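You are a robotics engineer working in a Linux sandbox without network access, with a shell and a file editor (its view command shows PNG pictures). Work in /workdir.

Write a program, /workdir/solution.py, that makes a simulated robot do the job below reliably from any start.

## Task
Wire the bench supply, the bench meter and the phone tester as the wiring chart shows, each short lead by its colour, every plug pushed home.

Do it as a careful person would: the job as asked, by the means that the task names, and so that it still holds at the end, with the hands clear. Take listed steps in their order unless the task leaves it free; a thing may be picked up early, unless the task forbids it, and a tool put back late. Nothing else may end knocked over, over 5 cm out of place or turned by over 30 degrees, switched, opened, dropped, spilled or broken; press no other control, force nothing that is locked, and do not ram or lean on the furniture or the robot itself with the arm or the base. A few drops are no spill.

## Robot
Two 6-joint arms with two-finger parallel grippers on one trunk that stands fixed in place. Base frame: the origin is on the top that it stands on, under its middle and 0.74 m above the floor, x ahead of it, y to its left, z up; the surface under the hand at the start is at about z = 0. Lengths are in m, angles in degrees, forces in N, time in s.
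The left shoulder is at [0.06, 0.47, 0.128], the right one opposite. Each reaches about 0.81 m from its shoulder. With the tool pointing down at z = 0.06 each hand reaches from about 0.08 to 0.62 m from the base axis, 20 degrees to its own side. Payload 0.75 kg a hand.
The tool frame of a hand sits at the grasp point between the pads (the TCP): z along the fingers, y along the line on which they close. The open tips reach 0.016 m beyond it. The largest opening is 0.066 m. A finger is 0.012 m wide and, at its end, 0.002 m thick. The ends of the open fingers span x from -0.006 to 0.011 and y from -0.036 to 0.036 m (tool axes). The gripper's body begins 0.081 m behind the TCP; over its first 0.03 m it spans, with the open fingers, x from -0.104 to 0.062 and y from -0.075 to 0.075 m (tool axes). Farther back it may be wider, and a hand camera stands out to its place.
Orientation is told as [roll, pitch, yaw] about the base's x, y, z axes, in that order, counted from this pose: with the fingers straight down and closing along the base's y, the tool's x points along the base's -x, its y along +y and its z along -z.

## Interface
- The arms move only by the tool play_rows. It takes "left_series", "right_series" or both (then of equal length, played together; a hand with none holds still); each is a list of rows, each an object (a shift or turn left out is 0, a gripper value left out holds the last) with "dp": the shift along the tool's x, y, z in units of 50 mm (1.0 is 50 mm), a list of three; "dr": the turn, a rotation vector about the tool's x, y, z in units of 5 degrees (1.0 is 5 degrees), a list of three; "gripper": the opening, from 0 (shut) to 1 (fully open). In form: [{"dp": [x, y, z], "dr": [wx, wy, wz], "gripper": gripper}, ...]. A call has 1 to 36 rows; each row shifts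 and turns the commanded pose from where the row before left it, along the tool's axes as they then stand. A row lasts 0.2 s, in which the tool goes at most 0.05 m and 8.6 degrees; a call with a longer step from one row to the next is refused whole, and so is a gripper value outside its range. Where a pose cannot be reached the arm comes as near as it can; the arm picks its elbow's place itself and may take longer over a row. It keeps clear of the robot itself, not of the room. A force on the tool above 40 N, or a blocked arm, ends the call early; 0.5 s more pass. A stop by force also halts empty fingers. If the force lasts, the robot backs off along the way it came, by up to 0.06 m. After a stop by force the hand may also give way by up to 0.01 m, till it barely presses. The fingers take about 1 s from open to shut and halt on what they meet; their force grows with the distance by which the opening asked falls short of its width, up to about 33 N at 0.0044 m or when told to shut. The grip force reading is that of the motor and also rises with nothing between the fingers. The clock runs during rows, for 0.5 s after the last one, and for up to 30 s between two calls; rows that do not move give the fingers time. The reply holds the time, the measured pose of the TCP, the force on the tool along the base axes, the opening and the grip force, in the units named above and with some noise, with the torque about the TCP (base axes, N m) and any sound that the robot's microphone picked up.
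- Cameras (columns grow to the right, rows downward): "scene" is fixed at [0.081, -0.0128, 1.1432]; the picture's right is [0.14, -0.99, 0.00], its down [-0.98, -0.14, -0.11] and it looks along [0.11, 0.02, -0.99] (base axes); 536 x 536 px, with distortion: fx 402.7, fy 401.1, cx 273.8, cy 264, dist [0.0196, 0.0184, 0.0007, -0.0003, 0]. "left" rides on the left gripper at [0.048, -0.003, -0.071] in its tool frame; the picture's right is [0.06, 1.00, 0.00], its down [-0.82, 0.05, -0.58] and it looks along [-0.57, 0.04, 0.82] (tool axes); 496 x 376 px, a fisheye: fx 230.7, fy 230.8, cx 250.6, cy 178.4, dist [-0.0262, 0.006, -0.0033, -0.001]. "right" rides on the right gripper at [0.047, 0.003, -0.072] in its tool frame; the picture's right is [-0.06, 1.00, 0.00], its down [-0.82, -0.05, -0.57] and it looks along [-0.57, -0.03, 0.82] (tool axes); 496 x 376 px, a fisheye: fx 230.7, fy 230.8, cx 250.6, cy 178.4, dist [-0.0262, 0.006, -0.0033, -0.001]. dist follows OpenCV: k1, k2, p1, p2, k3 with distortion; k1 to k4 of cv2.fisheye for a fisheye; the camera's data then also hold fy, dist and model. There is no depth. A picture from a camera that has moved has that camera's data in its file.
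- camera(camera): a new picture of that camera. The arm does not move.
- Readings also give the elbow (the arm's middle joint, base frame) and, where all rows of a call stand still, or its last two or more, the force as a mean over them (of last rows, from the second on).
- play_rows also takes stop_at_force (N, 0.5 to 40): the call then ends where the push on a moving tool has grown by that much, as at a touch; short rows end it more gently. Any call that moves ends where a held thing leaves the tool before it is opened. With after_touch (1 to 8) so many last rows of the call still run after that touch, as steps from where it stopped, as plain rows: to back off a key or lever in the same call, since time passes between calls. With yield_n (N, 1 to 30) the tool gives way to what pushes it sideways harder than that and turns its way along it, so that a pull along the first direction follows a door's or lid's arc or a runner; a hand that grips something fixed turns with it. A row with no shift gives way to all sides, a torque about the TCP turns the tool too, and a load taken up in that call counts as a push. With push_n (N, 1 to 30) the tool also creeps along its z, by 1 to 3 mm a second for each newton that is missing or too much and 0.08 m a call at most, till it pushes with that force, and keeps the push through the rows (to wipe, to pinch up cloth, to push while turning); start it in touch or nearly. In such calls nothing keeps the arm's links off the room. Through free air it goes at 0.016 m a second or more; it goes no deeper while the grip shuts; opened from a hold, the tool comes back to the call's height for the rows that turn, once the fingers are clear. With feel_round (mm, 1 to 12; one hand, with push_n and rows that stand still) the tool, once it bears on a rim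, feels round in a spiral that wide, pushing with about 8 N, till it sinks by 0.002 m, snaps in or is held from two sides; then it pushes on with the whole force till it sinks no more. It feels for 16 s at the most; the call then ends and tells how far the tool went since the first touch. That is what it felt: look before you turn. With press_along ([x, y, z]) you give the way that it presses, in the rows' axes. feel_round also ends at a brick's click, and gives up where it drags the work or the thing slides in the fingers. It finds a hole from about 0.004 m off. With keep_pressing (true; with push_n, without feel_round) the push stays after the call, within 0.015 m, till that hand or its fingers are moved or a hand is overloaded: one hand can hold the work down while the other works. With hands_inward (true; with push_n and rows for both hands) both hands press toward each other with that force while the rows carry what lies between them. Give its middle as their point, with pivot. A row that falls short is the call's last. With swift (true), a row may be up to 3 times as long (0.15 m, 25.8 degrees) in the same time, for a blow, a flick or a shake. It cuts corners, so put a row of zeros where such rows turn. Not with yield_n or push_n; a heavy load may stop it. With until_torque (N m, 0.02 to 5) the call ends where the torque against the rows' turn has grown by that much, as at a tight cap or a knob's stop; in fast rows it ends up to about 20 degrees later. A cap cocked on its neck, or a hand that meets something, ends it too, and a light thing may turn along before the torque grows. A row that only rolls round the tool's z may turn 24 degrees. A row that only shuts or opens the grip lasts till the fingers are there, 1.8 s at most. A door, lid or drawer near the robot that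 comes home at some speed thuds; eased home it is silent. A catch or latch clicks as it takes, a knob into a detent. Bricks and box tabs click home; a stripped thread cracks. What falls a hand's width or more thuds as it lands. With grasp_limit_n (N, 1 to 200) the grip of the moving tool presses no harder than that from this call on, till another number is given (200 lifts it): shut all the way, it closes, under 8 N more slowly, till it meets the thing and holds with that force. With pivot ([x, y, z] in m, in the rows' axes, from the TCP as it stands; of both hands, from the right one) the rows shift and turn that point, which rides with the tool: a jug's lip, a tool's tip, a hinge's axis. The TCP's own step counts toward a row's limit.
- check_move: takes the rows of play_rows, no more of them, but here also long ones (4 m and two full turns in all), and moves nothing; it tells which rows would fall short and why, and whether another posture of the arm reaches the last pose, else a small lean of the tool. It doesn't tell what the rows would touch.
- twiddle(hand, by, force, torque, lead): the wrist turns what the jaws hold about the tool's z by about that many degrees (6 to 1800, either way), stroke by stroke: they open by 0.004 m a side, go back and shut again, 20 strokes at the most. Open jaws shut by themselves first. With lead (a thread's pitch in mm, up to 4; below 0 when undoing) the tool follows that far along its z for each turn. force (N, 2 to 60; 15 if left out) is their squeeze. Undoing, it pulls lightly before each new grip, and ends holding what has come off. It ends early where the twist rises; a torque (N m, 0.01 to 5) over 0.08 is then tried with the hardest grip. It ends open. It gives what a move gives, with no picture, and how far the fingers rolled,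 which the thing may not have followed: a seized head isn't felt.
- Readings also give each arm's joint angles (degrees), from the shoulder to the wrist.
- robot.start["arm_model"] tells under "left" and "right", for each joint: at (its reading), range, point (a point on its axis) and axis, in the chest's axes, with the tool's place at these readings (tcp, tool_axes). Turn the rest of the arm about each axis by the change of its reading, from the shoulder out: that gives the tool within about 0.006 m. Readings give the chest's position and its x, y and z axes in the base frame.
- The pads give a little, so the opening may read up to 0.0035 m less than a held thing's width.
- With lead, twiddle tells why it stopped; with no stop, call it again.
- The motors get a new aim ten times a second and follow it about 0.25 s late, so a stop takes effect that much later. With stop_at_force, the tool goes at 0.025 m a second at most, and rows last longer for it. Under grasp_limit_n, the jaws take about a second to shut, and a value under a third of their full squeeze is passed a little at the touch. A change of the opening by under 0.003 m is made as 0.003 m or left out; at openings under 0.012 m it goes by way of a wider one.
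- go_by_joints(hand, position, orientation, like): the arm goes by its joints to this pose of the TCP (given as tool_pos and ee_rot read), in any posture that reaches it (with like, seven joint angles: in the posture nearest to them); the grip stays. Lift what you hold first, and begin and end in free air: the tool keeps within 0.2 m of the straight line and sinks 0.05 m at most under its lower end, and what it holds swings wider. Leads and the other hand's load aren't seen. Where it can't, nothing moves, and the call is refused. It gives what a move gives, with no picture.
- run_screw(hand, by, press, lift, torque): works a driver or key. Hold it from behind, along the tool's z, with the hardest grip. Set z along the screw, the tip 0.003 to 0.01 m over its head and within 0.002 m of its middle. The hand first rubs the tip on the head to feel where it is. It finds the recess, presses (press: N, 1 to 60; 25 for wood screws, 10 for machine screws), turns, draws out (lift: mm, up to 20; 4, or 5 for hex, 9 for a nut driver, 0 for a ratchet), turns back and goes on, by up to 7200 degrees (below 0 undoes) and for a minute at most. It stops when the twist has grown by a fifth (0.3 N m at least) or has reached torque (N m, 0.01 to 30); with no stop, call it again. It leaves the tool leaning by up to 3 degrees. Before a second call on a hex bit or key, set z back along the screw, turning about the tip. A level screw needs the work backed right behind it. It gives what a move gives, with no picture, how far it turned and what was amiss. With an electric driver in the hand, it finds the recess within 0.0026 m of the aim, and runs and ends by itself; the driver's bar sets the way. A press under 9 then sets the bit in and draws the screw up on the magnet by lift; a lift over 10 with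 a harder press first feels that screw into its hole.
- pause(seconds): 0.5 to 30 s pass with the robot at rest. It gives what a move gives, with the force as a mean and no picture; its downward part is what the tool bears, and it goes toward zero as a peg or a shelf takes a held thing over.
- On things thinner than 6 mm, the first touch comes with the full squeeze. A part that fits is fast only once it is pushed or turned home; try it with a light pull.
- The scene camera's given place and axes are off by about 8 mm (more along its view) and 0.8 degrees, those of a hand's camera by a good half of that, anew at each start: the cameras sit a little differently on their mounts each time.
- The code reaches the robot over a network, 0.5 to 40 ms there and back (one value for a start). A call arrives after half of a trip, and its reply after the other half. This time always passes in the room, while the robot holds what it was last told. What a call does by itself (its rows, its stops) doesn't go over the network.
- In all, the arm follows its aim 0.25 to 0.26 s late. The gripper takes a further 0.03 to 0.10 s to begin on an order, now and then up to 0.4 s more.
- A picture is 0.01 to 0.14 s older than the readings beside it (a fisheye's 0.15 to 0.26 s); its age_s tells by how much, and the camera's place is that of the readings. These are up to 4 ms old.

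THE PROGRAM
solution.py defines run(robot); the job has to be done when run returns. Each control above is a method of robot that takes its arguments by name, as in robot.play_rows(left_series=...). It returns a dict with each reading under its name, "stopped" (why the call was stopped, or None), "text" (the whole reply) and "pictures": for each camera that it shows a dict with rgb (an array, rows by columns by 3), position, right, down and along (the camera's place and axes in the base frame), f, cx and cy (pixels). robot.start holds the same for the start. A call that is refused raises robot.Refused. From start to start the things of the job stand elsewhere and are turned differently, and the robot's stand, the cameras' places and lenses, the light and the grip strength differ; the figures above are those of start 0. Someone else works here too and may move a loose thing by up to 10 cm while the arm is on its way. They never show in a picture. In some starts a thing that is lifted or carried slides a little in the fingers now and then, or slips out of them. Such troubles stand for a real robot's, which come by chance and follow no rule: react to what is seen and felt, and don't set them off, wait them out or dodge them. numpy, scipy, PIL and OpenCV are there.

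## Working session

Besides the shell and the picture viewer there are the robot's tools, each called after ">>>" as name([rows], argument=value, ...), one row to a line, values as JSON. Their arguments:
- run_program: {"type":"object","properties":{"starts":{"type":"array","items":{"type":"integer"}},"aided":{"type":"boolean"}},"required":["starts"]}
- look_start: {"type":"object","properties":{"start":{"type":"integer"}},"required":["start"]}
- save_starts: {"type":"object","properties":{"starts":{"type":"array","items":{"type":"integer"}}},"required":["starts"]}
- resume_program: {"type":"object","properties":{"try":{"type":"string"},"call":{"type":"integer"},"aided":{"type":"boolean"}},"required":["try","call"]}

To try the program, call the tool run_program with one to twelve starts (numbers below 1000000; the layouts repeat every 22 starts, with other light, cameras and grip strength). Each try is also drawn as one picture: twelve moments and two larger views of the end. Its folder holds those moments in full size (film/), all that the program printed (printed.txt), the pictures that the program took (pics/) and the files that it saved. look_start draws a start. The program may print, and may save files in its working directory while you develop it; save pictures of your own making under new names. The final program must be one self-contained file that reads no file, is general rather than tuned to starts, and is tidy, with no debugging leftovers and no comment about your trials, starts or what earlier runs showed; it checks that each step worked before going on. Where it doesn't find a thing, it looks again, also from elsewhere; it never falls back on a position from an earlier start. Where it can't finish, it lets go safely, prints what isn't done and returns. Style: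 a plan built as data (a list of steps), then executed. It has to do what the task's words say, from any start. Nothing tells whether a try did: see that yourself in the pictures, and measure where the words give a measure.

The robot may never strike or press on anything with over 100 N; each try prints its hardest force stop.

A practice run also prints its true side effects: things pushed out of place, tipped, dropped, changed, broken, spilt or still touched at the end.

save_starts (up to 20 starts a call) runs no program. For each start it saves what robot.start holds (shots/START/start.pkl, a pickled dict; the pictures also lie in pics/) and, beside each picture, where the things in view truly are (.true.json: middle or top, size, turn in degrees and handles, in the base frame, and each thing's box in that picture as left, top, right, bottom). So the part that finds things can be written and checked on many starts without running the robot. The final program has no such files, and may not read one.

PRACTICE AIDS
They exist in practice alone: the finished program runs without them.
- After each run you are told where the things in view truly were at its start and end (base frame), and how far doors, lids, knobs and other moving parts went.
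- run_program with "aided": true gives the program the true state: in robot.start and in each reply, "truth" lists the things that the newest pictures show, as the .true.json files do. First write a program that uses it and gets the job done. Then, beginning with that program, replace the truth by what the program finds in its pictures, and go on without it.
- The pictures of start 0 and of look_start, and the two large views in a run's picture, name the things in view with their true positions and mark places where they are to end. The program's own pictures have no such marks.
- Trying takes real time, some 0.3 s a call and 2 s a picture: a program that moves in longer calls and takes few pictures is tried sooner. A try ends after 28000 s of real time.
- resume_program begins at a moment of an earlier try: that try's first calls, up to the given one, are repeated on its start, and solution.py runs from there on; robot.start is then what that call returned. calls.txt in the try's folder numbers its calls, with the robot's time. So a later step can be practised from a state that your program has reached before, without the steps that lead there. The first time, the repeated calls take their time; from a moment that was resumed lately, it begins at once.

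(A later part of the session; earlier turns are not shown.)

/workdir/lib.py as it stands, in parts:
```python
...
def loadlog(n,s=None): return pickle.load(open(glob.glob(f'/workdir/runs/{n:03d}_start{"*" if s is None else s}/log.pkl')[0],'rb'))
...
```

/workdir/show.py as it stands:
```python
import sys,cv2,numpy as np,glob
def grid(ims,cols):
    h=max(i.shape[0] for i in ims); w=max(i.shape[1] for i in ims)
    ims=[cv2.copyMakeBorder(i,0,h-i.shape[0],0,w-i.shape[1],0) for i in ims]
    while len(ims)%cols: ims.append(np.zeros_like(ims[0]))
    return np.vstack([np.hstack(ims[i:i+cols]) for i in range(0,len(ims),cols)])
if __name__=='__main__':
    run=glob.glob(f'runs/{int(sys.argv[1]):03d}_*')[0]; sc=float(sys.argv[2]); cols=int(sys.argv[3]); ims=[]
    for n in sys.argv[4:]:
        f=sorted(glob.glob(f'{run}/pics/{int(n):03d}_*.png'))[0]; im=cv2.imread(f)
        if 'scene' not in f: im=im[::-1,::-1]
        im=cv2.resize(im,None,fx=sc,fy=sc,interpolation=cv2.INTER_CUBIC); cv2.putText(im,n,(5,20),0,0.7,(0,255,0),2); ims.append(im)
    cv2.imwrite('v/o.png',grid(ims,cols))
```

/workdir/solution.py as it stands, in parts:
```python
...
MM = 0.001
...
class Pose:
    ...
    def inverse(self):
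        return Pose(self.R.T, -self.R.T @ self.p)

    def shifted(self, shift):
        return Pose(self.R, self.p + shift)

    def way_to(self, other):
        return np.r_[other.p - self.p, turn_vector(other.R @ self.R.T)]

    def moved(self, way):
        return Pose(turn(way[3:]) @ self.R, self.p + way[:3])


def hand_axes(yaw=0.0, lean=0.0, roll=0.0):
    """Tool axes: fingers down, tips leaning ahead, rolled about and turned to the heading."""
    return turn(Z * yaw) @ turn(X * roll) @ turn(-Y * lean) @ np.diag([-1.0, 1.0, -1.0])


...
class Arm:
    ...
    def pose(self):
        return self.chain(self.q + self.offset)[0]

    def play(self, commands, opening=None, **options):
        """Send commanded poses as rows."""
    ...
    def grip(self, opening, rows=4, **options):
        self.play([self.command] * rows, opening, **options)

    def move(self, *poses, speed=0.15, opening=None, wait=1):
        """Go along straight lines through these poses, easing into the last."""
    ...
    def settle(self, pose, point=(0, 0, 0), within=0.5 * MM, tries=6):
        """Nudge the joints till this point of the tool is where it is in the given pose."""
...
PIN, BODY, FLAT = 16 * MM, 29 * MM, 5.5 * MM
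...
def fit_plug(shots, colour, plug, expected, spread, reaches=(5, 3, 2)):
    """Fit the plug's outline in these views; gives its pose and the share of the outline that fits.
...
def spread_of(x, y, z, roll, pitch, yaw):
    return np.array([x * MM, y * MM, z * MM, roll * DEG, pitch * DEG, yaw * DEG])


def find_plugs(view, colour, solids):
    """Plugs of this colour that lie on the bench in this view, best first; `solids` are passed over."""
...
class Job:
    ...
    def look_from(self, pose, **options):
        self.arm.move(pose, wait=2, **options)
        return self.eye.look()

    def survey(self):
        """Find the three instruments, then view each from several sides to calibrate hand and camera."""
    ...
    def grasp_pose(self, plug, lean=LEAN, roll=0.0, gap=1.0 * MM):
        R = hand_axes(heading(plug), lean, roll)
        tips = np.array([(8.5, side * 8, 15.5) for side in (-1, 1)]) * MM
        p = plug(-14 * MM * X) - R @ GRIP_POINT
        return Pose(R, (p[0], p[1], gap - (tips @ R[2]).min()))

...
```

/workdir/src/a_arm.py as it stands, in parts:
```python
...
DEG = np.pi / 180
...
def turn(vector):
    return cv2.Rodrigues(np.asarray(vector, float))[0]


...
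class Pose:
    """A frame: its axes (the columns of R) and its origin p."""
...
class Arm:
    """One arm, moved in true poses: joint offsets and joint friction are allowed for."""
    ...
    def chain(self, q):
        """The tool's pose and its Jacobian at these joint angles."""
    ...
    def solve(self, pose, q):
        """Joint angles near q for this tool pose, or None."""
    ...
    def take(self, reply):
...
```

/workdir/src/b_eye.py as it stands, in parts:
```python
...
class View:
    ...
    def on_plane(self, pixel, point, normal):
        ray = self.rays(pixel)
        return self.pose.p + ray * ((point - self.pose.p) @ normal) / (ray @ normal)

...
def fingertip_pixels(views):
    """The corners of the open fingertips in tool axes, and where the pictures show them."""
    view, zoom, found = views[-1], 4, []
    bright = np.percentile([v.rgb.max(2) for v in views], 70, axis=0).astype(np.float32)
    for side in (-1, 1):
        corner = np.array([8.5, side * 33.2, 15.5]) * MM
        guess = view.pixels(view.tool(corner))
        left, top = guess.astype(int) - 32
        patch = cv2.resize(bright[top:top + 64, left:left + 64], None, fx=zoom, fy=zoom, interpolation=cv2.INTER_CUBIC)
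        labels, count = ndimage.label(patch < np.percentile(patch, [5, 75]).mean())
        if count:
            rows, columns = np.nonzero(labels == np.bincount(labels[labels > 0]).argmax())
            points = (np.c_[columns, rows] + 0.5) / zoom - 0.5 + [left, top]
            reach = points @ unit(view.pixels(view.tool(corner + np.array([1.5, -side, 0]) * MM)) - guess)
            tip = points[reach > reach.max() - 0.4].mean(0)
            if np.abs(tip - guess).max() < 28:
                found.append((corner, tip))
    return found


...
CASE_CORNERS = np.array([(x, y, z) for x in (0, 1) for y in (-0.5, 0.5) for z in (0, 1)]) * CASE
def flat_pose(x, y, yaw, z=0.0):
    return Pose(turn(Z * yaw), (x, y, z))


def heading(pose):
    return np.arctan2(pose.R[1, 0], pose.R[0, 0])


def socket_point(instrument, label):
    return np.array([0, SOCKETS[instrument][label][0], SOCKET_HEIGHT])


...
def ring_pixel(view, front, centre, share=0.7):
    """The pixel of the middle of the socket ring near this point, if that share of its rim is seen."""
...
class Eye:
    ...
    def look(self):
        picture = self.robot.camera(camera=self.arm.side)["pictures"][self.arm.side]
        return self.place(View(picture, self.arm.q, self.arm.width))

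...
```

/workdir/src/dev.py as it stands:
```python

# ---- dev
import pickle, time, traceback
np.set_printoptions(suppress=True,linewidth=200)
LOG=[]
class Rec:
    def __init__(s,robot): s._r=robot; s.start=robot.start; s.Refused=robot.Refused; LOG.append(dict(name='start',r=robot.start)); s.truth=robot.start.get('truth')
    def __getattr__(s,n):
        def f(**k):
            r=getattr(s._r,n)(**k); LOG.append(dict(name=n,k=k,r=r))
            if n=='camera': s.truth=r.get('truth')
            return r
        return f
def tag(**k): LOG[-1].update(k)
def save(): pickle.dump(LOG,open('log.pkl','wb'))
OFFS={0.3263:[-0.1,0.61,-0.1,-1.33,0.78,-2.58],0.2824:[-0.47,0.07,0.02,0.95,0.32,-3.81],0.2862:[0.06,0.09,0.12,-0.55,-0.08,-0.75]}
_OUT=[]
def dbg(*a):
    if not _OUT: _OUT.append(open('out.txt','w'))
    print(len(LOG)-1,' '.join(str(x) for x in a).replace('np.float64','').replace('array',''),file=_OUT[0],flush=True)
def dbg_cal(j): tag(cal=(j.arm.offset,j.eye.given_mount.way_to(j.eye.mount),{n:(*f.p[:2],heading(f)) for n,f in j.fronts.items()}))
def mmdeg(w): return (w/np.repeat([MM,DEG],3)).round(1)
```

```bash
cd /workdir && cat > t21.py <<'E'
from lib import *
def data(n,s=None):
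    L=loadlog(n,s)
    class R: pass
    R.start=L[0]['r']; a=Arm(R,'right'); cmd=a.command; D={}
    for i,l in enumerate(L):
        if l['name']!='play_rows': continue
        for r in l['k']['right_series']:
            cmd=cmd@Pose(turn(np.array(r.get('dr',[0,0,0]))*5*DEG),np.array(r.get('dp',[0,0,0]))*.05)
        a.take(l['r'])
        if l['r']['stopped']: cmd=a.read_pose; continue
        t,J=a.chain(a.q); lag=a.solve(cmd,a.q)-a.q
        D[i]=(a.q,J,lag,a.force,np.array(l['r']['right_wrist_torque']),'right_mean force' in l['r'],t)
    return D
if __name__=='__main__':
    P=[]
    for n in (6,8):
        D=data(n); ks=sorted(D)
        for a_,b_ in zip(ks,ks[1:]):
            if n==8 and (53<=b_<=78 or 97<=b_<=117 or 140<=b_<=169): continue
            A,B=D[a_],D[b_]
            if np.abs(A[0]-B[0]).max()<4*DEG and min(A[6].p[2],B[6].p[2])>0.021: P.append((A,B))
    print(len(P))
    def m3(J,t): return np.linalg.solve(J[:3,:3].T,t[:3])
    def m6(J,t): return np.linalg.pinv(J[:3].T)@t
    def mf(J,t): return np.linalg.solve(J.T,t)[:3]
    for name,m in (('m3',m3),('m6',m6),('mf',mf)):
        A=np.vstack([np.stack([-m(b[1],(b[2]-a[2])*e) for e in np.eye(6)],1) for a,b in P]); y=np.concatenate([b[3]-a[3] for a,b in P])
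        k=np.linalg.lstsq(A,y,rcond=None)[0]; print(name,k.round(0),(A@k-y).std().round(2),np.median(np.abs(A@k-y)).round(2),y.std().round(2))
    for a,b in P[:60]: print(((b[2]-a[2])/DEG).round(2),((b[0]-a[0])/DEG).round(2),(b[3]-a[3]).round(1),(b[4]-a[4]).round(2),(-b[1].T@np.r_[b[3]-a[3],b[4]-a[4]]).round(2))
E
python3 t21.py
```

```text
233
m3 [ 85.  55. 186.   0.   0.   0.] 1.86 0.9 2.01
m6 [    88.     78.    363.     49.    161. -58171.] 1.78 0.88 2.01
mf [ 81.  64. 180. 174. -56. -61.] 1.78 0.9 2.01
[ 0.1  -0.08  0.13  0.32  0.24 -0.2 ] [ 0.7   0.08 -0.13 -0.32 -0.24  0.2 ] [1.2 1.6 0.6] [-0.06 -0.08 -0.03] [-0.06  0.39  0.87  0.13  0.39 -0.01]
[-0.   -0.04  0.04 -0.    0.01  0.1 ] [ 0.    0.04 -0.04  0.   -0.01 -0.1 ] [ 0.2  0.3 -0.1] [ 0.01 -0.01  0.04] [-0.07  0.01  0.14  0.02  0.1   0.04]
[-0.01 -0.    0.03 -0.01  0.03  0.  ] [ 0.01  0.   -0.03  0.01 -0.03 -0.  ] [ 0.4  0.3 -0.2] [ 0.02 -0.03 -0.02] [ 0.06 -0.04  0.12  0.02  0.1  -0.02]
[ 0.04  0.02 -0.02 -0.01 -0.02 -0.  ] [ 0.01 -0.02  0.02  0.01  0.02  0.  ] [1.1 0.1 0.8] [ 0.02 -0.03  0.04] [0.26 0.43 0.52 0.19 0.18 0.03]
[ 0.03 -0.02  0.02  0.03  0.05 -0.01] [ 0.02  0.02 -0.02 -0.03 -0.05  0.01] [-0.1  1.2 -1. ] [-0.02  0.07 -0.08] [-0.29 -0.42 -0.04 -0.21  0.11 -0.07]
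[ 0.04 -0.    0.01 -0.    0.   -0.  ] [ 0.01  0.   -0.01  0.   -0.    0.  ] [1.6 1.6 0.2] [ 0.03 -0.05  0.05] [-0.02  0.29  0.89  0.14  0.49  0.04]
[ 0.03 -0.04  0.03 -0.    0.03 -0.  ] [ 0.02  0.04 -0.03  0.   -0.03  0.  ] [-2.2 -4.1 -0.2] [ 0.11 -0.04  0.03] [ 0.47 -0.28 -1.54 -0.01 -0.81 -0.  ]
[-0.02 -0.    0.02  0.01  0.01  0.11] [ 0.07  0.   -0.02 -0.01 -0.01 -0.11] [-0.8  0.4 -1.6] [ 0.29 -0.05  0.04] [-0.4  -0.42 -0.26 -0.29  0.23 -0.04]
[-0.08  0.01  0.07 -0.01 -0.03 -0.  ] [ 0.13 -0.01 -0.07  0.01  0.03  0.  ] [-0.5 -1.5  0.2] [ 0.02 -0.04  0.02] [ 0.25  0.02 -0.42  0.08 -0.26  0.01]
[ 0.02 -0.02  0.04 -0.01 -0.01 -0.  ] [ 0.03  0.02 -0.04  0.01  0.01  0.  ] [0.5 1.7 0.9] [ 0.07 -0.01  0.  ] [-0.33  0.55  0.9  -0.06  0.43 -0.02]
[-0.12 -0.04  0.07  0.03 -0.09 -0.07] [ 0.17  0.04 -0.07 -0.03  0.09  0.07] [ 0.7  0.3 -0.8] [-0.03  0.    0.03] [ 0.1  -0.31 -0.03  0.07  0.08  0.04]
[ 0.04 -0.    0.01 -0.    0.   -0.  ] [ 0.01  0.   -0.01  0.   -0.    0.  ] [1.4 1.3 0.6] [-0.02 -0.02 -0.05] [ 0.11  0.37  0.82  0.11  0.35 -0.04]
[-0.29 -0.    0.01  0.    0.    0.  ] [-0.01  0.   -0.01 -0.   -0.   -0.  ] [-0.6  0.7  0.5] [-0.07  0.04  0.  ] [-0.39  0.14  0.13 -0.1   0.    0.02]
[ 0.03 -0.    0.   -0.01  0.01  0.1 ] [-0.08  0.   -0.    0.01 -0.01 -0.1 ] [-0.3  2.3  0.3] [-0.09  0.05 -0.04] [-0.71  0.13  0.56 -0.2   0.28 -0.01]
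[-0.05  0.01 -0.02 -0.02 -0.01  0.08] [ 0.   -0.01  0.02  0.02  0.01 -0.08] [-1.1 -2.5 -0.9] [ 0.03 -0.04  0.01] [ 0.36 -0.51 -1.13  0.02 -0.52  0.  ]
[-0.03 -0.01  0.01  0.01  0.01  0.  ] [-0.02  0.01 -0.01 -0.01 -0.01 -0.  ] [ 0.5 -0.3  0.6] [ 0.02  0.01 -0.01] [ 0.25  0.27  0.21  0.09  0.02 -0.02]
[ 0.05 -0.03  0.03  0.01 -0.02  0.02] [-0.1   0.03 -0.03 -0.01  0.02 -0.02] [1.7 2.9 0.4] [-0.08  0.07  0.  ] [-0.31  0.29  1.16  0.02  0.57  0.02]
[ 0.04  0.   -0.03  0.01  0.03  0.09] [-0.09 -0.    0.03 -0.01 -0.03 -0.09] [0.7 1.1 0.1] [-0.05 -0.06  0.01] [-0.11  0.13  0.47  0.09  0.25  0.02]
[-0.03  0.02 -0.02  0.01  0.1  -0.2 ] [-0.02 -0.02  0.02 -0.01 -0.1   0.2 ] [0.2 0.2 1.4] [-0.21  0.17 -0.05] [ 0.05  0.34  0.24  0.03 -0.18  0.01]
[-0.04 -0.04  0.01  0.    0.09 -0.1 ] [-0.01  0.04 -0.01 -0.   -0.09  0.1 ] [-0.4 -0.2  0.5] [0.   0.01 0.02] [-0.09  0.18  0.   -0.02 -0.06  0.02]
[ 0.07 -0.01  0.02  0.01  0.01  0.  ] [-0.12  0.01 -0.02 -0.01 -0.01 -0.  ] [ 0.4 -1.  -1.1] [ 0.13 -0.1   0.02] [ 0.39 -0.33 -0.35  0.1  -0.01 -0.01]
[ 0.05 -0.01 -0.   -0.02  0.    0.08] [-0.1   0.01  0.    0.02 -0.   -0.08] [ 0.1  1.7 -0.9] [-0.11  0.03 -0.01] [-0.45 -0.39  0.12 -0.11  0.17  0.02]
[-0.05 -0.01 -0.03 -0.   -0.   -0.  ] [0.   0.01 0.03 0.   0.   0.  ] [ 0.2  0.5 -0.2] [0.04 0.03 0.  ] [-0.08 -0.04  0.13 -0.06  0.12 -0.01]
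[ 0.04  0.02 -0.01  0.01 -0.03 -0.  ] [-0.09 -0.02  0.01 -0.01  0.03  0.  ] [-0.6  0.3  1.7] [-0.07  0.02 -0.06] [-0.21  0.64  0.38 -0.05 -0.04 -0.04]
[ 0.08 -0.02  0.   -0.01  0.1   0.11] [-0.13  0.02 -0.    0.01 -0.1  -0.11] [ 1.1  0.  -0.8] [-0.05 -0.01  0.03] [ 0.31 -0.32 -0.03  0.16  0.05  0.04]
[ 0.29  0.01 -0.05  0.02  0.03 -0.08] [ 0.01 -0.01  0.05 -0.02 -0.03  0.08] [2.9 1.1 0.1] [ 0.07  0.02 -0.04] [ 0.61  0.26  0.99  0.23  0.5  -0.06]
[-0.   -0.01 -0.04 -0.02 -0.02 -0.01] [0.05 0.01 0.04 0.02 0.02 0.01] [-3.2 -3.4 -1.1] [ 0.2  -0.14  0.11] [-0.11 -0.53 -1.69 -0.16 -0.66  0.05]
[-0.03  0.   -0.01  0.01 -0.01 -0.1 ] [ 0.08 -0.    0.01 -0.01  0.01  0.1 ] [0.6 0.7 0.5] [0.   0.03 0.  ] [-0.02  0.25  0.45  0.02  0.18 -0.  ]
[-0.08 -0.01  0.01 -0.02  0.01  0.09] [ 0.13  0.01 -0.01  0.02 -0.01 -0.09] [-1.6 -3.  -1.6] [ 0.26 -0.11  0.  ] [ 0.37 -0.63 -1.36 -0.11 -0.44 -0.07]
[ 0.04 -0.    0.01 -0.    0.   -0.  ] [ 0.01  0.   -0.01  0.   -0.    0.  ] [-1.2 -1.  -0.6] [ 0.02 -0.01  0.  ] [-0.08 -0.33 -0.68 -0.11 -0.28 -0.01]
[-0.14  0.01  0.01  0.01 -0.1   0.  ] [ 0.19 -0.01 -0.01 -0.01  0.1  -0.  ] [-0.4 -0.8  0.2] [-0.04 -0.01  0.04] [ 0.07 -0.   -0.27  0.06 -0.19  0.05]
[ 0.04 -0.02  0.04 -0.01 -0.02  0.  ] [ 0.01  0.02 -0.04  0.01  0.02 -0.  ] [0.9 1.5 1. ] [-0.03  0.   -0.01] [-0.14  0.51  0.87  0.05  0.34 -0.  ]
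[ 0.04 -0.01  0.01 -0.    0.   -0.  ] [ 0.01  0.   -0.01  0.   -0.    0.  ] [-0.1 -0.4 -0.7] [ 0.01  0.04 -0.01] [ 0.09 -0.34 -0.35 -0.05 -0.11 -0.01]
[ 0.06 -0.03  0.03  0.01 -0.05  0.  ] [ 0.09  0.03 -0.03 -0.01  0.06 -0.  ] [1.8 0.6 0.4] [0.02 0.01 0.01] [0.37 0.28 0.67 0.19 0.29 0.  ]
[-0.05 -0.01  0.01  0.08 -0.03 -0.21] [ 0.2   0.01 -0.01 -0.08  0.03  0.21] [-1.4  1.  -0.4] [0.03 0.   0.02] [-0.74 -0.15 -0.11 -0.28  0.07  0.01]
[-0.   -0.03  0.01 -0.01  0.02  0.01] [ 0.15  0.03 -0.01  0.01 -0.02 -0.01] [ 0.9  0.2 -0.5] [ 0.01 -0.03 -0.05] [ 0.27 -0.14  0.12  0.08  0.11 -0.05]
[-0.02  0.02 -0.01  0.02 -0.11  0.  ] [ 0.17 -0.02  0.01 -0.02  0.11 -0.  ] [-2.6 -3.3  0.8] [-0.01  0.02  0.03] [ 0.1   0.03 -1.24 -0.07 -0.81  0.03]
[-0.36  0.   -0.   -0.01  0.    0.18] [-0.24 -0.    0.    0.01 -0.   -0.18] [ 5.1 10.6  2.5] [-0.5   0.22 -0.12] [-1.32  1.3   4.19  0.04  1.84  0.02]
[ 0.12 -0.   -0.01 -0.01  0.08 -0.01] [-0.27  0.    0.01  0.01 -0.08  0.01] [-1.  -2.6  0. ] [-0.04 -0.04  0.01] [ 0.43 -0.19 -0.93  0.11 -0.56  0.02]
[ 0.13  0.01 -0.   -0.07  0.02  0.33] [-0.28 -0.01 -0.    0.07 -0.02 -0.33] [-1.3 -2.4 -1.5] [ 0.14 -0.11  0.09] [ 0.2  -0.63 -1.19  0.   -0.39  0.05]
[-0.12 -0.02  0.01  0.   -0.   -0.22] [-0.03  0.02 -0.01 -0.    0.    0.22] [-0.2 -1.  -0.7] [-0.05  0.04 -0.05] [ 0.28 -0.42 -0.58 -0.   -0.29 -0.04]
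[ 0.07 -0.01 -0.02 -0.01 -0.01  0.01] [-0.22  0.01  0.02  0.01  0.01 -0.01] [ 0.9  2.1 -0.3] [ 0.07 -0.06  0.02] [-0.35  0.12  0.77 -0.03  0.54  0.  ]
[ 0.01 -0.01 -0.01  0.   -0.    0.  ] [-0.01  0.01  0.01 -0.    0.   -0.  ] [0.1 0.1 0.9] [0.   0.01 0.01] [0.   0.38 0.3  0.04 0.05 0.01]
[0. 0. 0. 0. 0. 0.] [0. 0. 0. 0. 0. 0.] [-0.3  0.2 -0.4] [ 0.05  0.03 -0.03] [-0.13 -0.16 -0.1  -0.13  0.03 -0.04]
[ 0.05  0.75 -0.07 -0.01  0.01  0.19] [-0.05  1.35  0.07  0.01 -0.01 -0.19] [-2.5 -4.5  0.7] [ 0.2  -0.03  0.01] [ 0.52  0.08 -1.43 -0.05 -0.83 -0.04]
[ 0.   -0.04  0.04 -0.01 -0.05  0.  ] [-0.    0.04 -0.04  0.01  0.05 -0.  ] [ 1.  -0.1  0.5] [ 0.05 -0.02  0.05] [0.26 0.32 0.4  0.16 0.16 0.04]
[-0.01 -0.01 -0.    0.01  0.01  0.02] [ 0.01  0.01  0.   -0.01 -0.01 -0.02] [-0.4  0.1 -0.3] [-0.09  0.03 -0.07] [-0.07 -0.21 -0.23 -0.08 -0.14 -0.04]
[-0.01  0.04 -0.05  0.07  0.04 -0.02] [ 0.01  0.01  0.05 -0.07 -0.04  0.02] [0.7 1.5 1.2] [-0.15  0.07 -0.01] [-0.2   0.48  0.76  0.05  0.19  0.03]
[ 0.01 -0.01  0.02  0.01  0.01 -0.  ] [-0.01  0.06 -0.02 -0.01 -0.01  0.  ] [ 0.2 -0.5  0.8] [-0.01  0.02 -0.02] [ 0.22  0.29  0.11  0.07 -0.08 -0.02]
[ 0.    0.04 -0.    0.01 -0.02 -0.1 ] [-0.    0.01  0.   -0.01  0.02  0.1 ] [1.5 2.  0.3] [-0.12  0.05  0.02] [-0.14  0.2   0.84  0.1   0.38  0.05]
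[ 0.   -0.25 -0.01 -0.08 -0.29  0.03] [-0.    0.3   0.01  0.08  0.29 -0.03] [-4.9 -6.3 -4. ] [ 0.39 -0.32  0.11] [ 0.22 -1.81 -3.45 -0.25 -1.13  0.  ]
[-0.   -0.04  0.07  0.01 -0.03 -0.  ] [ 0.    0.09 -0.07 -0.01  0.03  0.  ] [0.2 1.4 2.3] [-0.22  0.17 -0.04] [-0.3   0.78  0.8  -0.02  0.03  0.02]
[0.   0.04 0.01 0.   0.01 0.  ] [-0.    0.01 -0.01 -0.   -0.01 -0.  ] [ 1.   0.3 -0.5] [ 0.04  0.   -0.02] [ 0.24 -0.11  0.2   0.06  0.17 -0.03]
[ 0.    0.02 -0.   -0.    0.01 -0.  ] [-0.    0.03  0.    0.   -0.01  0.  ] [-0.1  0.1  1.1] [-0.11  0.03 -0.01] [-0.05  0.35  0.21  0.05 -0.08  0.02]
[ 0.   -0.22  0.05 -0.01  0.01 -0.01] [-0.    0.27 -0.05  0.01 -0.01  0.01] [-0.3 -1.1 -0.9] [-0.12  0.1  -0.07] [ 0.3  -0.62 -0.78 -0.03 -0.4  -0.04]
[-0.    0.04  0.02 -0.    0.01 -0.  ] [ 0.    0.01 -0.02  0.   -0.01  0.  ] [0.3 1.2 0.1] [ 0.03 -0.07  0.03] [-0.28  0.2   0.5   0.    0.31  0.02]
[ 0.01 -1.6   0.04 -0.12 -0.02  0.17] [-0.01  0.   -0.04  0.12  0.02 -0.17] [ 2.7  4.7 -4.1] [ 0.16 -0.09  0.05] [-0.58 -1.07  0.96 -0.13  1.19  0.01]
[-0.   -0.01 -0.02 -0.09 -0.01  0.01] [ 0.   -0.04  0.02  0.09  0.01 -0.01] [-1.  -1.  -2.2] [ 0.14 -0.11  0.05] [-0.07 -0.85 -0.93 -0.11 -0.13  0.01]
[ 0.01 -0.03  0.03  0.01 -0.    0.  ] [-0.01 -0.02 -0.03 -0.01  0.   -0.  ] [1.4 1.1 0.3] [ 0.02 -0.02  0.03] [0.08 0.3  0.73 0.13 0.36 0.02]
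[ 0.   -0.04  0.05 -0.   -0.09  0.  ] [-0.   -0.01 -0.05  0.    0.09 -0.  ] [-1.8 -1.  -1.2] [ 0.08  0.   -0.01] [-0.25 -0.59 -0.94 -0.25 -0.3  -0.03]
```

```bash
cd /workdir
cat > e4.py <<'E'
K=np.array([165,230,250,70,220,10.])
def run(robot):
    robot=Rec(robot); rng=np.random.default_rng(1)
    try:
        j=Job(robot); a=j.arm; j.survey()
        plugs=[t for t in robot.start['truth'] if 'plug' in t['name']]
        def pick(c,y): return min([t for t in plugs if t['name'].startswith(c)],key=lambda t:abs(t['centre'][1]-y))
        for t,name,label in ((pick('red',-.3),'supply','+'),(pick('blue',-.3),'tester','ID'),(pick('yellow',-.3),'meter','COM')):
            c=t['name'].split()[0]; sol=[f(CASE_CORNERS) for f in j.fronts.values()]
            p=flat_pose(*t['centre'][:2],(t['yaw']+90)*DEG,FLAT)@Pose(p=X*.0105)
            v1=j.look_from(j.grasp_pose(p).shifted(Z*0.06),opening=0.066); p=min(find_plugs(v1,c,sol),key=lambda q:np.linalg.norm(q.p-p.p))
            v2=j.look_from(j.grasp_pose(p).shifted(Z*0.018),opening=0.03)
            p,sh=fit_plug([v1,v2],c,p,flat_pose(*p.p[:2],heading(p),FLAT),spread_of(5,5,2,10,4,10)); dbg(c,'plug',mmdeg(Pose().way_to(p)),sh)
            P=j.grasp_pose(p); a.move(P,speed=0.04,opening=0.022); dbg('settle',a.settle(P,within=0.0008)); a.grip(0,6)
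            h=a.pose.inverse()@p; pitch=np.arctan2(h.R[2,0],-h.R[0,0]); h=Pose(hand_axes(0,pitch).T,h.p*[1,0,1]); dbg('w',a.width,(h.p*1000).round(1),pitch/DEG)
            v=j.look_from(P.shifted(Z*0.045),speed=0.06); q,sh=fit_plug([v],c,v.tool@h,v.tool@h,spread_of(2,1,.7,3,2,1)); h0=h; h=v.tool.inverse()@q
            f=j.fronts[name]; S=Pose(f.R,f(socket_point(name,label)))
            def at(d,aim=(0,0)): return S@Pose(p=(d-PIN,*aim))@h.inverse()
            def tip(): return Pose().way_to(S.inverse()@a.pose@h@Pose(p=X*PIN))
            def where(): return mmdeg(tip())
            def tr(): return [(u['centre'],u['yaw'],u['tilt']) for u in robot.truth if name in u['name'] or (u['name']==t['name'] and u['centre'][2]>.02)]
            def see():
                v=j.eye.look(); tag(h=(h.R,h.p),S=(S.R,S.p),c=c)
                q,sh=fit_plug([v],c,v.tool@h,v.tool@h0,spread_of(2,1,.7,3,2,1)); px=ring_pixel(v,f,S.p,0.4)
                dbg('held',mmdeg(Pose().way_to((v.tool@h0).inverse()@q)),round(sh,2),'ring',None if px is None else (S.inverse()(v.on_plane(px,S.p,S.R[:,0]))*1000).round(2),tr())
                return v.tool.inverse()@q,(S if px is None else Pose(S.R,v.on_plane(px,S.p,S.R[:,0])))
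            a.move(at(-0.03).shifted(Z*0.02),at(-0.012),speed=0.08,wait=2); h,S=see()
            aim=np.zeros(2)
            for i in range(4):
                a.move(at(-0.012,aim)); a.move(at(-0.002,aim),speed=0.02); dbg('dry',(aim/MM).round(1),where()); aim=aim-tip()[1:3]*(1 if i==0 else .6)
            lag0=a.solve(a.command,a.q)-a.q; F0=a.force
            for i in range(16):
                off=(0.8+i*0.1)*MM*np.array([np.cos(i*2.4),np.sin(i*2.4)])
                a.move(at(-0.009,aim+off)); a.move(at(0.004,aim+off),speed=0.02,wait=2); dbg('peck',(off/MM).round(1),where(),((a.force-F0)@S.R).round(1))
            a.move(at(-0.012,aim),wait=2); h,S=see()
            for i in range(5):
                a.move(at(-0.009,aim)); a.move(at(0.004,aim),speed=0.02,wait=2); dbg('enter',where())
                if tip()[0]>1.5*MM: break
                aim=aim-tip()[1:3]
            F=4; z=tip()[2]
            for i in range(40):
                x0=tip()[0]
                ref=a.pose.shifted(S.R[:,0]*MM+Z*(z-tip()[2])); q=a.solve(ref,a.q+a.offset); tool,J=a.chain(q); W=S.R[:,0]*F
                cmd=a.chain(q-a.offset+lag0+J.T@np.r_[W,np.cross(tool(h(X*PIN))-tool.p,W)]/K)[0]
                a.play([a.command.moved(a.command.way_to(cmd)*.5),cmd,cmd,cmd])
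                dbg('push',F,where(),'F',((a.force-F0)@S.R).round(1),round(np.linalg.norm(a.force)),[l for l in LOG[-1]['r']['text'].split('\n') if not l.startswith(('left','right','chest','clock'))])
                if i%4==3: see()
                if tip()[0]-x0<0.8*MM:
                    if F>=25 or np.linalg.norm(a.force)>34: break
                    F+=3
            see()
            a.move(a.pose); a.grip(0.022); j.look_from(a.pose.shifted(Z*0.05-X*.02)); dbg(tr())
    except Exception: dbg(traceback.format_exc())
    save()
E
sed -i 's/corner = np.array(\[8.5, side \* 33.2, 15.5\])/corner = np.array([8.2, side * 33.3, 15.5])/' src/b_eye.py
cat src/[a-z]_*.py src/dev.py e4.py > solution.py
```

```text
(no output)
```

>>> run_program(starts=[7], aided=true)

```text
start 7: the program ran to its end; ended at 429 s after 289 calls; force stops 0; side effects: none; picture: runs/009_start7/film.png
truly, at the start (base frame, m): short yellow lead middle [0.194, 0.017, 0.003]; yellow test plug middle [0.314, 0.028, 0.006], turned -113.0 degrees; yellow test plug middle [0.271, -0.076, 0.006], turned -113.0 degrees; short blue lead middle [0.183, -0.197, 0.003]; blue test plug middle [0.281, -0.127, 0.006], turned -82.0 degrees; blue test plug middle [0.296, -0.238, 0.006], turned -83.0 degrees; short red lead middle [0.201, -0.26, 0.003]; red test plug middle [0.29, -0.177, 0.006], turned -72.0 degrees; red test plug middle [0.318, -0.286, 0.006], turned -76.0 degrees; short black lead middle [0.312, -0.464, 0.003]; black test plug middle [0.416, -0.402, 0.006], turned -87.0 degrees; black test plug middle [0.422, -0.514, 0.006], turned -87.0 degrees; teal sleeve middle [0.326, 0.485, 0.027], turned -78.0 degrees; black cell shell middle [0.221, 0.48, 0.018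], turned -82.0 degrees; steel cradle middle [0.326, 0.37, 0.012], turned -90.0 degrees; phone tester middle [0.46, -0.309, 0.047], turned -88.0 degrees
truly, at the end (base frame, m): short yellow lead middle [0.255, -0.03, 0.009]; yellow test plug middle [0.317, 0.029, 0.006], turned -98.0 degrees; yellow test plug middle [0.395, -0.062, 0.032], turned -89.0 degrees; short blue lead middle [0.253, -0.267, 0.01]; blue test plug middle [0.28, -0.123, 0.006], turned -54.0 degrees; blue test plug middle [0.395, -0.345, 0.032], turned -89.0 degrees; short red lead middle [0.274, -0.189, 0.01]; red test plug middle [0.314, -0.142, 0.006], turned -75.0 degrees; red test plug middle [0.389, -0.13, 0.032], turned -93.0 degrees; short black lead middle [0.312, -0.464, 0.003]; black test plug middle [0.416, -0.402, 0.006], turned -87.0 degrees; black test plug middle [0.422, -0.514, 0.006], turned -87.0 degrees; bench meter middle [0.461, -0.041, 0.04], turned -89.0 degrees; bench supply middle [0.458, -0.169, 0.04], turned -94.0 degrees; green cell middle [0.377, 0.19, 0.038], turned -90.0 degrees; rusty cell middle [0.334, 0.19, 0.038], turned -90.0 degrees
```

```bash
cd /workdir && cat runs/009_start7/out.txt | tr -s ' ' | sed 's/\[ /[/g; s/ \]/]/g; s/ \[\]//'
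```

```text
36 survey 18 54 0.14 [0. 0. 0.14 -0.48 0.03 -0.45] {'supply': (([0.3946, -0.1718, 0.]), (-0.1)), 'meter': (([0.3885, -0.0373, 0.]), (-1.4)), 'tester': (([0.4042, -0.3121, 0.]), (1.6))}
40 red plug [328.1 -284.9 5.5 3.5 0.8 13.3] 0.9878048780487805
44 settle 0.0006865115082794915
45 w 0.0104 [-10.3 -0. 17.8] 20.012066844942606
49 held [-0.6 0.1 0.7 0.8 0.7 -0.] 0.92 ring [0. 0.35 -0.01] [([0.357, -0.136, 0.029], -89.0, 91), ([0.45, -0.17, 0.04], -90.0, 0)]
51 dry [0. 0.] [-1.9 -1. -2. -0.3 0.5 0.1]
53 dry [1. 2.] [-2. 0.4 0.3 -0.2 0.2 0.3]
55 dry [0.8 1.8] [-1.9 -0.1 -0.3 -0.1 0.2 0.]
57 dry [0.8 1.9] [-2.5 0.3 -0.4 -0.2 0.2 0.1]
59 peck [0.8 0.] [-0. 0.6 -1.1 -0.4 0.7 -0.2] [-4.2 -2.1 1.2]
61 peck [-0.7 0.6] [2.8 0. 0.3 -0.2 0.5 -0.] [-2.9 -3.3 0.9]
63 peck [0.1 -1.] [-0. 1.8 -0.4 -0.1 0.5 -0.2] [-3.9 -0.1 4.8]
65 peck [0.7 0.9] [2.7 0. 0.2 -0.3 0.3 0.] [-1.1 0.2 -0.4]
67 peck [-1.2 -0.2] [2. -0. 0.2 -0. 0.6 0.2] [-1.4 1.5 0.1]
69 peck [1.1 -0.7] [2.3 0.2 0.2 -0.3 0.5 -0.3] [1.7 4.1 3.2]
71 peck [-0.4 1.4] [2.9 -0.2 0.3 -0.3 0.6 0.1] [-1.4 -0.6 -0.8]
73 peck [-0.7 -1.3] [-0.2 0.3 -1.7 -0.2 0.6 -0.1] [-4.3 -1.7 0.9]
75 peck [1.5 0.5] [0.1 1.5 -0.8 -0.6 0.6 -0.3] [-3.1 -0.6 3.1]
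77 peck [-1.6 0.6] [1.8 -0.3 0.4 -0.2 0.2 0.4] [-0.8 1.1 -0.5]
79 peck [0.8 -1.6] [-0.3 1.5 -3.3 -0.7 0.7 0.2] [-3.6 -1.6 0.4]
81 peck [0.6 1.8] [1.3 -0.2 0.7 -0.3 0.4 0.2] [-0.5 0.8 -0.7]
83 peck [-1.7 -1.] [-0.4 -2.5 -2.5 -0.6 0.8 0.1] [-4. 0.2 0.9]
85 peck [2.1 -0.4] [0.1 2. -0.4 -0.2 0.6 0.1] [-2.6 -0.7 0.2]
87 peck [-1.3 1.8] [1.2 -0.5 0.8 -0.4 0.5 0.3] [-0.8 1. 0.4]
89 peck [-0.3 -2.3] [-0.2 2.2 -3.5 0. 0.6 0.1] [-4.2 -1.1 1.]
91 held [-0.7 0. 0.9 1.2 0.4 -0.3] 0.95 ring [0. -0.18 0.05] [([0.357, -0.135, 0.03], -90.0, 91), ([0.45, -0.17, 0.04], -90.0, 0)]
93 enter [1.9 0.2 0.4 -0.1 0.4 -0.2]
94 push 4 [3.3 0. 0.4 -0.2 0.4 -0.2] F [-2.9 0.1 -1.6] 14
95 push 4 [3.6 -0.1 0.5 -0.2 0.4 -0.2] F [-2.7 1.8 -1.4] 12
96 push 7 [4.9 -0. 0.3 -0.2 0.7 -0.2] F [-6.2 -0.8 -2.] 17
97 push 7 [6.6 -0.1 0.7 -0.3 0.7 0.1] F [-3.4 3.6 -2.8] 12
98 held [-0.7 0.1 1. 1.9 0.2 -0.2] 0.8 ring None [([0.375, -0.135, 0.032], -89.0, 90), ([0.45, -0.17, 0.04], -90.0, 0)]
99 push 7 [8. 0. 0.5 -0.2 0.8 0.3] F [-4.1 2.1 -3.] 14
100 push 7 [8.5 0.1 0.5 -0.2 0.9 0.3] F [-6.1 0.6 -2.8] 16
101 push 10 [9.1 -0.2 0.6 -0.3 1.1 0.5] F [-8.5 0.7 -2.9] 18
102 push 13 [9.6 -0. 0.4 -0.5 1.2 0.6] F [-11.1 1. -3.4] 20
103 held [-0.8 0.1 0.6 1.9 1.1 -0.3] 0.72 ring None [([0.378, -0.135, 0.032], -89.0, 90), ([0.45, -0.17, 0.04], -90.0, 0)]
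104 push 16 [11.1 0.8 0.5 -0.5 1.3 0.6] F [-12.5 2.5 -3.7] 21
105 push 16 [13. 2.3 0.8 -0.5 1.2 0.6] F [-13.2 2.2 -3.5] 22
106 push 16 [14.6 3.8 0.9 -0.4 1.1 0.4] F [-14.3 1.8 -3.4] 23
107 push 16 [15.6 4.6 1.3 -0.3 1.1 0.2] F [-13.5 3.2 -2.7] 22
108 held [-0.8 0. 0.7 2.3 1.2 -0.7] 0.73 ring None [([0.384, -0.13, 0.032], -90.0, 89), ([0.453, -0.168, 0.04], -93.0, 0)]
109 push 16 [16.6 5.7 0.9 -0.2 1.1 0.1] F [-14.4 2.3 -3.8] 23
110 push 16 [21.1 4.2 1.2 -0.1 0.9 -0.4] F [-11.2 3.4 -3.6] 20
111 push 16 [21.4 4.2 1.2 -0.2 1. -0.6] F [-19. -1.9 -1.3] 28
112 push 19 [21.4 4.1 1.1 -0.4 1.3 -0.8] F [-21.4 -1.3 -2.] 30
113 held [-0.8 0. 0.7 2.3 1.1 -0.7] 0.73 ring None [([0.39, -0.131, 0.033], -91.0, 89), ([0.458, -0.169, 0.04], -94.0, 0)]
114 push 22 [21.5 4.2 1. -0.6 1.6 -0.7] F [-23.9 -2.3 -2.9] 33
115 push 25 [21.6 3.8 1. -0.6 1.7 -1.] F [-26.8 -2.4 -3.] 36
116 held [-0.8 0.1 0.5 2. 1.1 -0.5] 0.7 ring None [([0.39, -0.131, 0.033], -91.0, 88), ([0.458, -0.169, 0.04], -94.0, 0)]
120 [([0.389, -0.13, 0.032], -93.0, 90), ([0.458, -0.169, 0.04], -94.0, 0)]
124 blue plug [306.8 -238.4 5.4 5.8 0.5 7.2] 0.9817073170731707
126 settle 0.00015611583074377013
127 w 0.0104 [-9.8 -0. 17.1] 19.606221687742014
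131 held [-0.6 0. 0.8 1.4 0.8 -0.4] 0.93 ring [0. 0.18 0.07] [([0.366, -0.346, 0.03], -88.0, 91), ([0.46, -0.309, 0.047], -88.0, 0)]
133 dry [0. 0.] [-4.1 -1. -0.5 0.3 0.2 -0.]
135 dry [1. 0.5] [-3.5 1.9 -0.1 0.3 0.3 -0.1]
137 dry [-0.2 0.5] [-2.8 -1. -0.8 0. 0.3 0.1]
139 dry [0.4 1.1] [-3.9 -0.7 -1. 0.2 0.4 -0.]
141 peck [0.8 0.] [-0.4 1.6 -0.7 0.5 0.5 -0.1] [-4.5 -0.9 -0.8]
143 peck [-0.7 0.6] [0.1 1.3 0. 0.3 0.5 -0.3] [-6.3 -2.4 1.1]
145 peck [0.1 -1.] [-0.8 1.2 -2.6 0.3 0.7 -0.3] [-5.7 -1.9 -0.2]
147 peck [0.7 0.9] [0.5 1.2 0.1 0.2 0.7 -0.1] [-4.5 -2.2 -0.1]
149 peck [-1.2 -0.2] [0.4 0.4 -0.5 0.3 0.6 -0.1] [-7. -1.3 2.6]
151 peck [1.1 -0.7] [-0.7 2. -1.9 0.4 0.7 -0.2] [-5.1 -1.3 -1.4]
153 peck [-0.4 1.4] [1. 0.8 0.6 0.4 0.5 -0.3] [-0.7 -0.5 -1.8]
155 peck [-0.7 -1.3] [-0.3 0.4 -1.6 0.4 0.6 -0.2] [-7.2 -2.5 2.3]
157 peck [1.5 0.5] [-0.8 2.7 -1.8 0.1 1.1 -0.2] [-7.2 -1.6 -0.2]
159 peck [-1.6 0.6] [1.5 -0.5 0.8 0.4 0.3 0.] [-0.5 -0.1 -1.6]
161 peck [0.8 -1.6] [-0.6 0.8 -3.5 -0.1 0.7 -0.1] [-7.3 -1.9 -0.1]
163 peck [0.6 1.8] [1. 0.7 0.9 0.3 0.4 -0.4] [-2.2 -1. -1.4]
165 peck [-1.7 -1.] [0. -0.6 -1.6 0.3 0.6 0.2] [-11.2 -2.4 3.1]
167 peck [2.1 -0.4] [-0.5 4.1 -1.5 0.4 0.7 -0.1] [-6.6 -1. -0.7]
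169 peck [-1.3 1.8] [0.6 0.1 1.4 0.4 0.4 -0.3] [-1.5 -0.2 -2.3]
171 peck [-0.3 -2.3] [-0.2 1.4 -3.7 0.2 0.5 -0.] [-4.8 -0.6 -1.1]
173 held [-0.8 0.1 1.1 1.7 0.2 -0.4] 0.93 ring [0. -0.11 0.12] [([0.367, -0.344, 0.031], -88.0, 92), ([0.46, -0.309, 0.047], -88.0, 0)]
175 enter [-0.3 1.9 -0.7 0.2 0.6 0.1]
177 enter [1.4 -0.2 0.5 0.3 0.3 -0.]
179 enter [1.8 -0. 0.4 0.2 0.4 0.]
180 push 4 [3.4 0.2 0.5 0.1 0.6 -0.1] F [-3.8 -1.8 -3.8] 13
181 push 4 [4.3 0.3 0.6 0.1 0.7 -0.2] F [-6.7 -2.2 -2.8] 16
182 push 4 [5.8 0.1 0.5 0.1 0.7 -0.2] F [-4.8 -1.6 -2.5] 13
183 push 4 [6.5 0.2 0.5 0.1 0.7 -0.2] F [-3.5 -1.9 -3.2] 12
184 held [-0.8 0.1 1. 2. 0.2 -0.4] 0.9 ring None [([0.386, -0.346, 0.032], -88.0, 91), ([0.46, -0.309, 0.047], -88.0, 0)]
185 push 7 [8. 0. 0.6 0.2 0.8 -0.3] F [-6.4 -1.2 -4.2] 15
186 push 7 [9. 0.1 0.5 0.2 0.9 -0.4] F [-9.3 -1.3 -1.] 18
187 push 7 [9.4 0.2 0.5 0.2 1. -0.4] F [-11. -2.1 -1.7] 20
188 push 10 [10.6 -0. 0.5 0.2 1.1 -0.5] F [-14.1 -3.6 -1.] 23
189 held [-0.8 0. 0.7 2. 1. -0.5] 0.78 ring None [([0.39, -0.346, 0.032], -89.0, 90), ([0.46, -0.309, 0.047], -88.0, 0)]
190 push 10 [10.7 0. 0.5 0.2 1.2 -0.6] F [-14.1 -2.8 -2.7] 23
191 push 13 [12.7 -0. 0.7 -0.1 1.3 -0.9] F [-10.6 -2.9 -4.1] 20
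192 push 13 [14.8 0.1 0.6 -0.1 1.4 -0.9] F [-16.3 -3.3 -2.2] 25 ['heard: snap']
193 push 13 [14.9 -0. 0.6 -0.2 1.7 -0.9] F [-19.7 -4.4 -2.] 29
194 held [-0.5 0.2 2.8 0.7 -2.9 -0.1] 0.76 ring None [([0.395, -0.346, 0.032], -89.0, 90), ([0.46, -0.309, 0.047], -88.0, 0)]
195 push 16 [15. 0.1 0.4 -0.2 2. -0.9] F [-23.2 -4.7 -0.7] 32
196 push 19 [15.1 0. 0.3 -0.3 2.3 -1.] F [-26. -4.1 -1.7] 35
197 held [-0.5 0.2 2.6 0.5 -3. 0.] 0.69 ring None [([0.395, -0.345, 0.032], -89.0, 89), ([0.46, -0.309, 0.047], -88.0, 0)]
201 [([0.395, -0.345, 0.032], -89.0, 90), ([0.46, -0.309, 0.047], -88.0, 0)]
205 yellow plug [280.3 -81. 6.4 3.3 1.7 -23.3] 0.9821428571428571
210 settle 0.0007925121474042036
211 w 0.0104 [-9.8 0. 16.7] 23.635751659969266
215 held [0. 0. 0. 0.8 -0.5 -0.6] 0.86 ring [0. 0.29 0.09] [([0.349, -0.057, 0.026], -91.0, 92), ([0.443, -0.036, 0.04], -91.0, 0)]
217 dry [0. 0.] [-3.5 -0.6 -5.1 -0.4 0.7 0.1]
219 dry [0.6 5.1] [-2.8 0.4 3.7 -0.3 0.3 0.2]
221 dry [0.4 2.9] [-3.3 -0. 2.4 -0.3 0.2 0.2]
223 dry [0.4 1.4] [-3. 0.2 -2.7 -0.6 0.2 0.2]
225 peck [0.8 0.] [1.7 -0.3 0.6 -0.3 0.5 0.2] [0.7 2. -1.5]
227 peck [-0.7 0.6] [-0.1 -0.7 -1.3 -0.5 0.5 0.2] [-0.8 0.2 0.9]
229 peck [0.1 -1.] [0.5 0.8 1.1 -0.3 0.4 0.3] [0.4 5.5 0.8]
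231 peck [0.7 0.9] [1. 0.2 -0. -0.1 0.4 0.] [-2.5 -1.8 3.]
233 peck [-1.2 -0.2] [-0.5 -1.9 -3.2 -0.7 0.6 0.3] [-2.1 -0.2 0.3]
235 peck [1.1 -0.7] [0.3 0.3 -1. -0.1 0.5 -0.1] [-3.8 -2.6 3.3]
237 peck [-0.4 1.4] [1.8 -0.1 0.3 -0.3 0.5 0.1] [-0.2 1.1 0.7]
239 peck [-0.7 -1.3] [-0.5 -1.1 -4.3 -0.6 0.6 0.3] [-2.2 -0.6 0.8]
241 peck [1.5 0.5] [-0.2 1.2 1.2 -0.3 0.7 -0.1] [-0.8 4.5 2.3]
243 peck [-1.6 0.6] [0. -0.7 1.8 -0.2 0.7 0.1] [-0.5 2.4 -4.9]
245 peck [0.8 -1.6] [-0.6 1.8 -3.9 -0.3 0.6 0.1] [-2.8 -1. 1.2]
247 peck [0.6 1.8] [0.3 0.4 1.9 -0.3 0.4 0.1] [-0.4 0.8 -5.]
249 peck [-1.7 -1.] [1.1 -0.6 -0.2 -0.2 0.4 0.5] [2.6 8.4 -2.3]
251 peck [2.1 -0.4] [-0.6 2. -3.7 -0.5 0.5 0.4] [-2.2 0.1 0.6]
253 peck [-1.3 1.8] [-0.5 -1.2 -2. -0.5 0.8 0.3] [-0.3 5.7 2.5]
255 peck [-0.3 -2.3] [-0.4 -0.3 -5.8 -0.6 0.5 0.1] [-2.8 -1.7 0.6]
257 held [0.1 0. 0. 1.1 -0.9 -0.5] 0.84 ring [0. -0.06 -0.2] [([0.349, -0.056, 0.025], -91.0, 91), ([0.443, -0.036, 0.04], -91.0, 0)]
259 enter [-0.5 0.8 -3. -0.6 0.9 0.4]
261 enter [-0.4 0.8 3.7 -0.1 0.5 0.3]
263 enter [-0.5 -1.3 -3.5 -0.2 0.5 0.1]
265 enter [0.4 -0.4 2. -0.3 0.6 -0.]
267 enter [0.9 0.3 -0.4 -0.4 0.6 0.3]
268 push 4 [1. 0.4 -0.4 -0.4 0.7 0.1] F [-4.1 3.3 3.7] 14
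269 push 7 [1. 0.3 -0.4 -0.2 0.9 -0.2] F [-7.2 4.4 4.5] 16
270 push 10 [5. -1.1 0.3 -0.3 0.8 -0.1] F [-6.6 3.4 0.9] 15
271 push 10 [9.4 -2.3 0.4 -0.2 0.7 -0.1] F [-6.6 2.9 0.4] 16
272 held [-0.1 0. 0.2 1. -1. -0.5] 0.78 ring None [([0.371, -0.057, 0.032], -91.0, 91), ([0.444, -0.037, 0.04], -90.0, 0)]
273 push 10 [10.5 -2.2 0.6 -0.1 0.9 -0.] F [-10.1 0. 0.6] 20
274 push 10 [10.8 -2.1 0.6 -0.1 0.9 -0.1] F [-10.9 -0.8 0.5] 21
275 push 13 [21.3 -7. 0.7 -0.1 0.5 -0.2] F [-1.7 9.4 0.3] 8
276 push 13 [27. -9.5 0.8 -0.3 0.3 0.] F [-5.2 9.1 2.5] 12
277 held [-0.2 0.2 0. 1.2 -0.2 0.3] 0.69 ring None [([0.389, -0.065, 0.032], -90.0, 91), ([0.458, -0.042, 0.04], -86.0, 0)]
278 push 13 [27.1 -9.3 0.8 -0.4 0.3 0.4] F [-11.6 7.9 5.3] 19
279 push 16 [27.8 -7.8 0.7 -0. 0.2 0.6] F [-12.8 10.3 3.9] 19
280 push 19 [28.4 -7. 1.1 0.2 0.1 0.7] F [-12.2 13.1 2.] 19
281 push 22 [32.3 -7.9 1.2 0.3 0. 1.] F [-19.1 2.3 -1.8] 27 ['heard: snap']
282 held [-0.6 0.2 0.1 1.5 0.2 0.1] 0.66 ring None [([0.394, -0.064, 0.032], -89.0, 91), ([0.459, -0.041, 0.04], -87.0, 0)]
283 push 22 [33.1 -6.7 1.1 0.5 0. 1.4] F [-18.4 8. 0.6] 25
284 push 25 [33.6 -5.9 1.1 0.6 -0. 1.5] F [-22.6 5.5 -0.6] 30
285 held [-0.7 0.1 0.1 2. 0.4 -0.2] 0.69 ring None [([0.395, -0.062, 0.032], -89.0, 90), ([0.461, -0.041, 0.04], -89.0, 0)]
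289 [([0.395, -0.062, 0.032], -89.0, 90), ([0.461, -0.041, 0.04], -89.0, 0)]
```

```bash
cd /workdir
cat > e5.py <<'E'
def run(robot):
    robot=Rec(robot); rng=np.random.default_rng(1); D=[]
    try:
        a=Arm(robot,'right')
        P=Pose(hand_axes(0,10*DEG),(0.28,-0.35,0.25))
        r=robot.go_by_joints(hand='right',position=P.p.tolist(),orientation=[0,-10,0]); dbg(r['text']); a.take(r); a.command=P
        for x,y,z,yaw,lean in [(.2,-.45,.1,0,20),(.3,-.55,.1,20,20),(.42,-.5,.12,-20,20),(.37,-.33,.13,0,20),(.25,-.25,.1,30,20),(.37,-.17,.13,0,20),(.22,-.08,.1,-30,20),(.37,-.03,.13,0,20),(.3,.06,.1,0,20),(.2,.09,.1,20,20)]:
            a.move(Pose(hand_axes(yaw*DEG,lean*DEG),(x,y,z))); q0=a.solve(a.command,a.q)
            s=rng.choice([-1,1],6)
            for k,sg in enumerate((1,-1,1,-1)):
                if k==2: s=np.array([-1,1,-1,1,1,-1])*s[0]
                qa=a.solve(a.command,a.q); qb=q0-sg*s*1.5*DEG; qc=q0+sg*s*2*DEG
                a.play([a.chain(qb)[0]]*2+[a.chain(qb+(qc-qb)*u)[0] for u in (.3,.6,.8,.9,.97,1,1)])
                D.append(('big',a.q,a.solve(a.command,a.q)-a.q,sg*s))
                if k<2:
                    for i in range(3):
                        qc=qc+sg*s*0.12*DEG; a.play([a.chain(qc)[0]]*2); D.append(('small',a.q,a.solve(a.command,a.q)-a.q,sg*s))
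    except Exception: dbg(traceback.format_exc())
    pickle.dump((robot.start,D),open('lags.pkl','wb'))
E
cat src/[a-z]_*.py src/dev.py e5.py > solution.py
```

```text
(no output)
```

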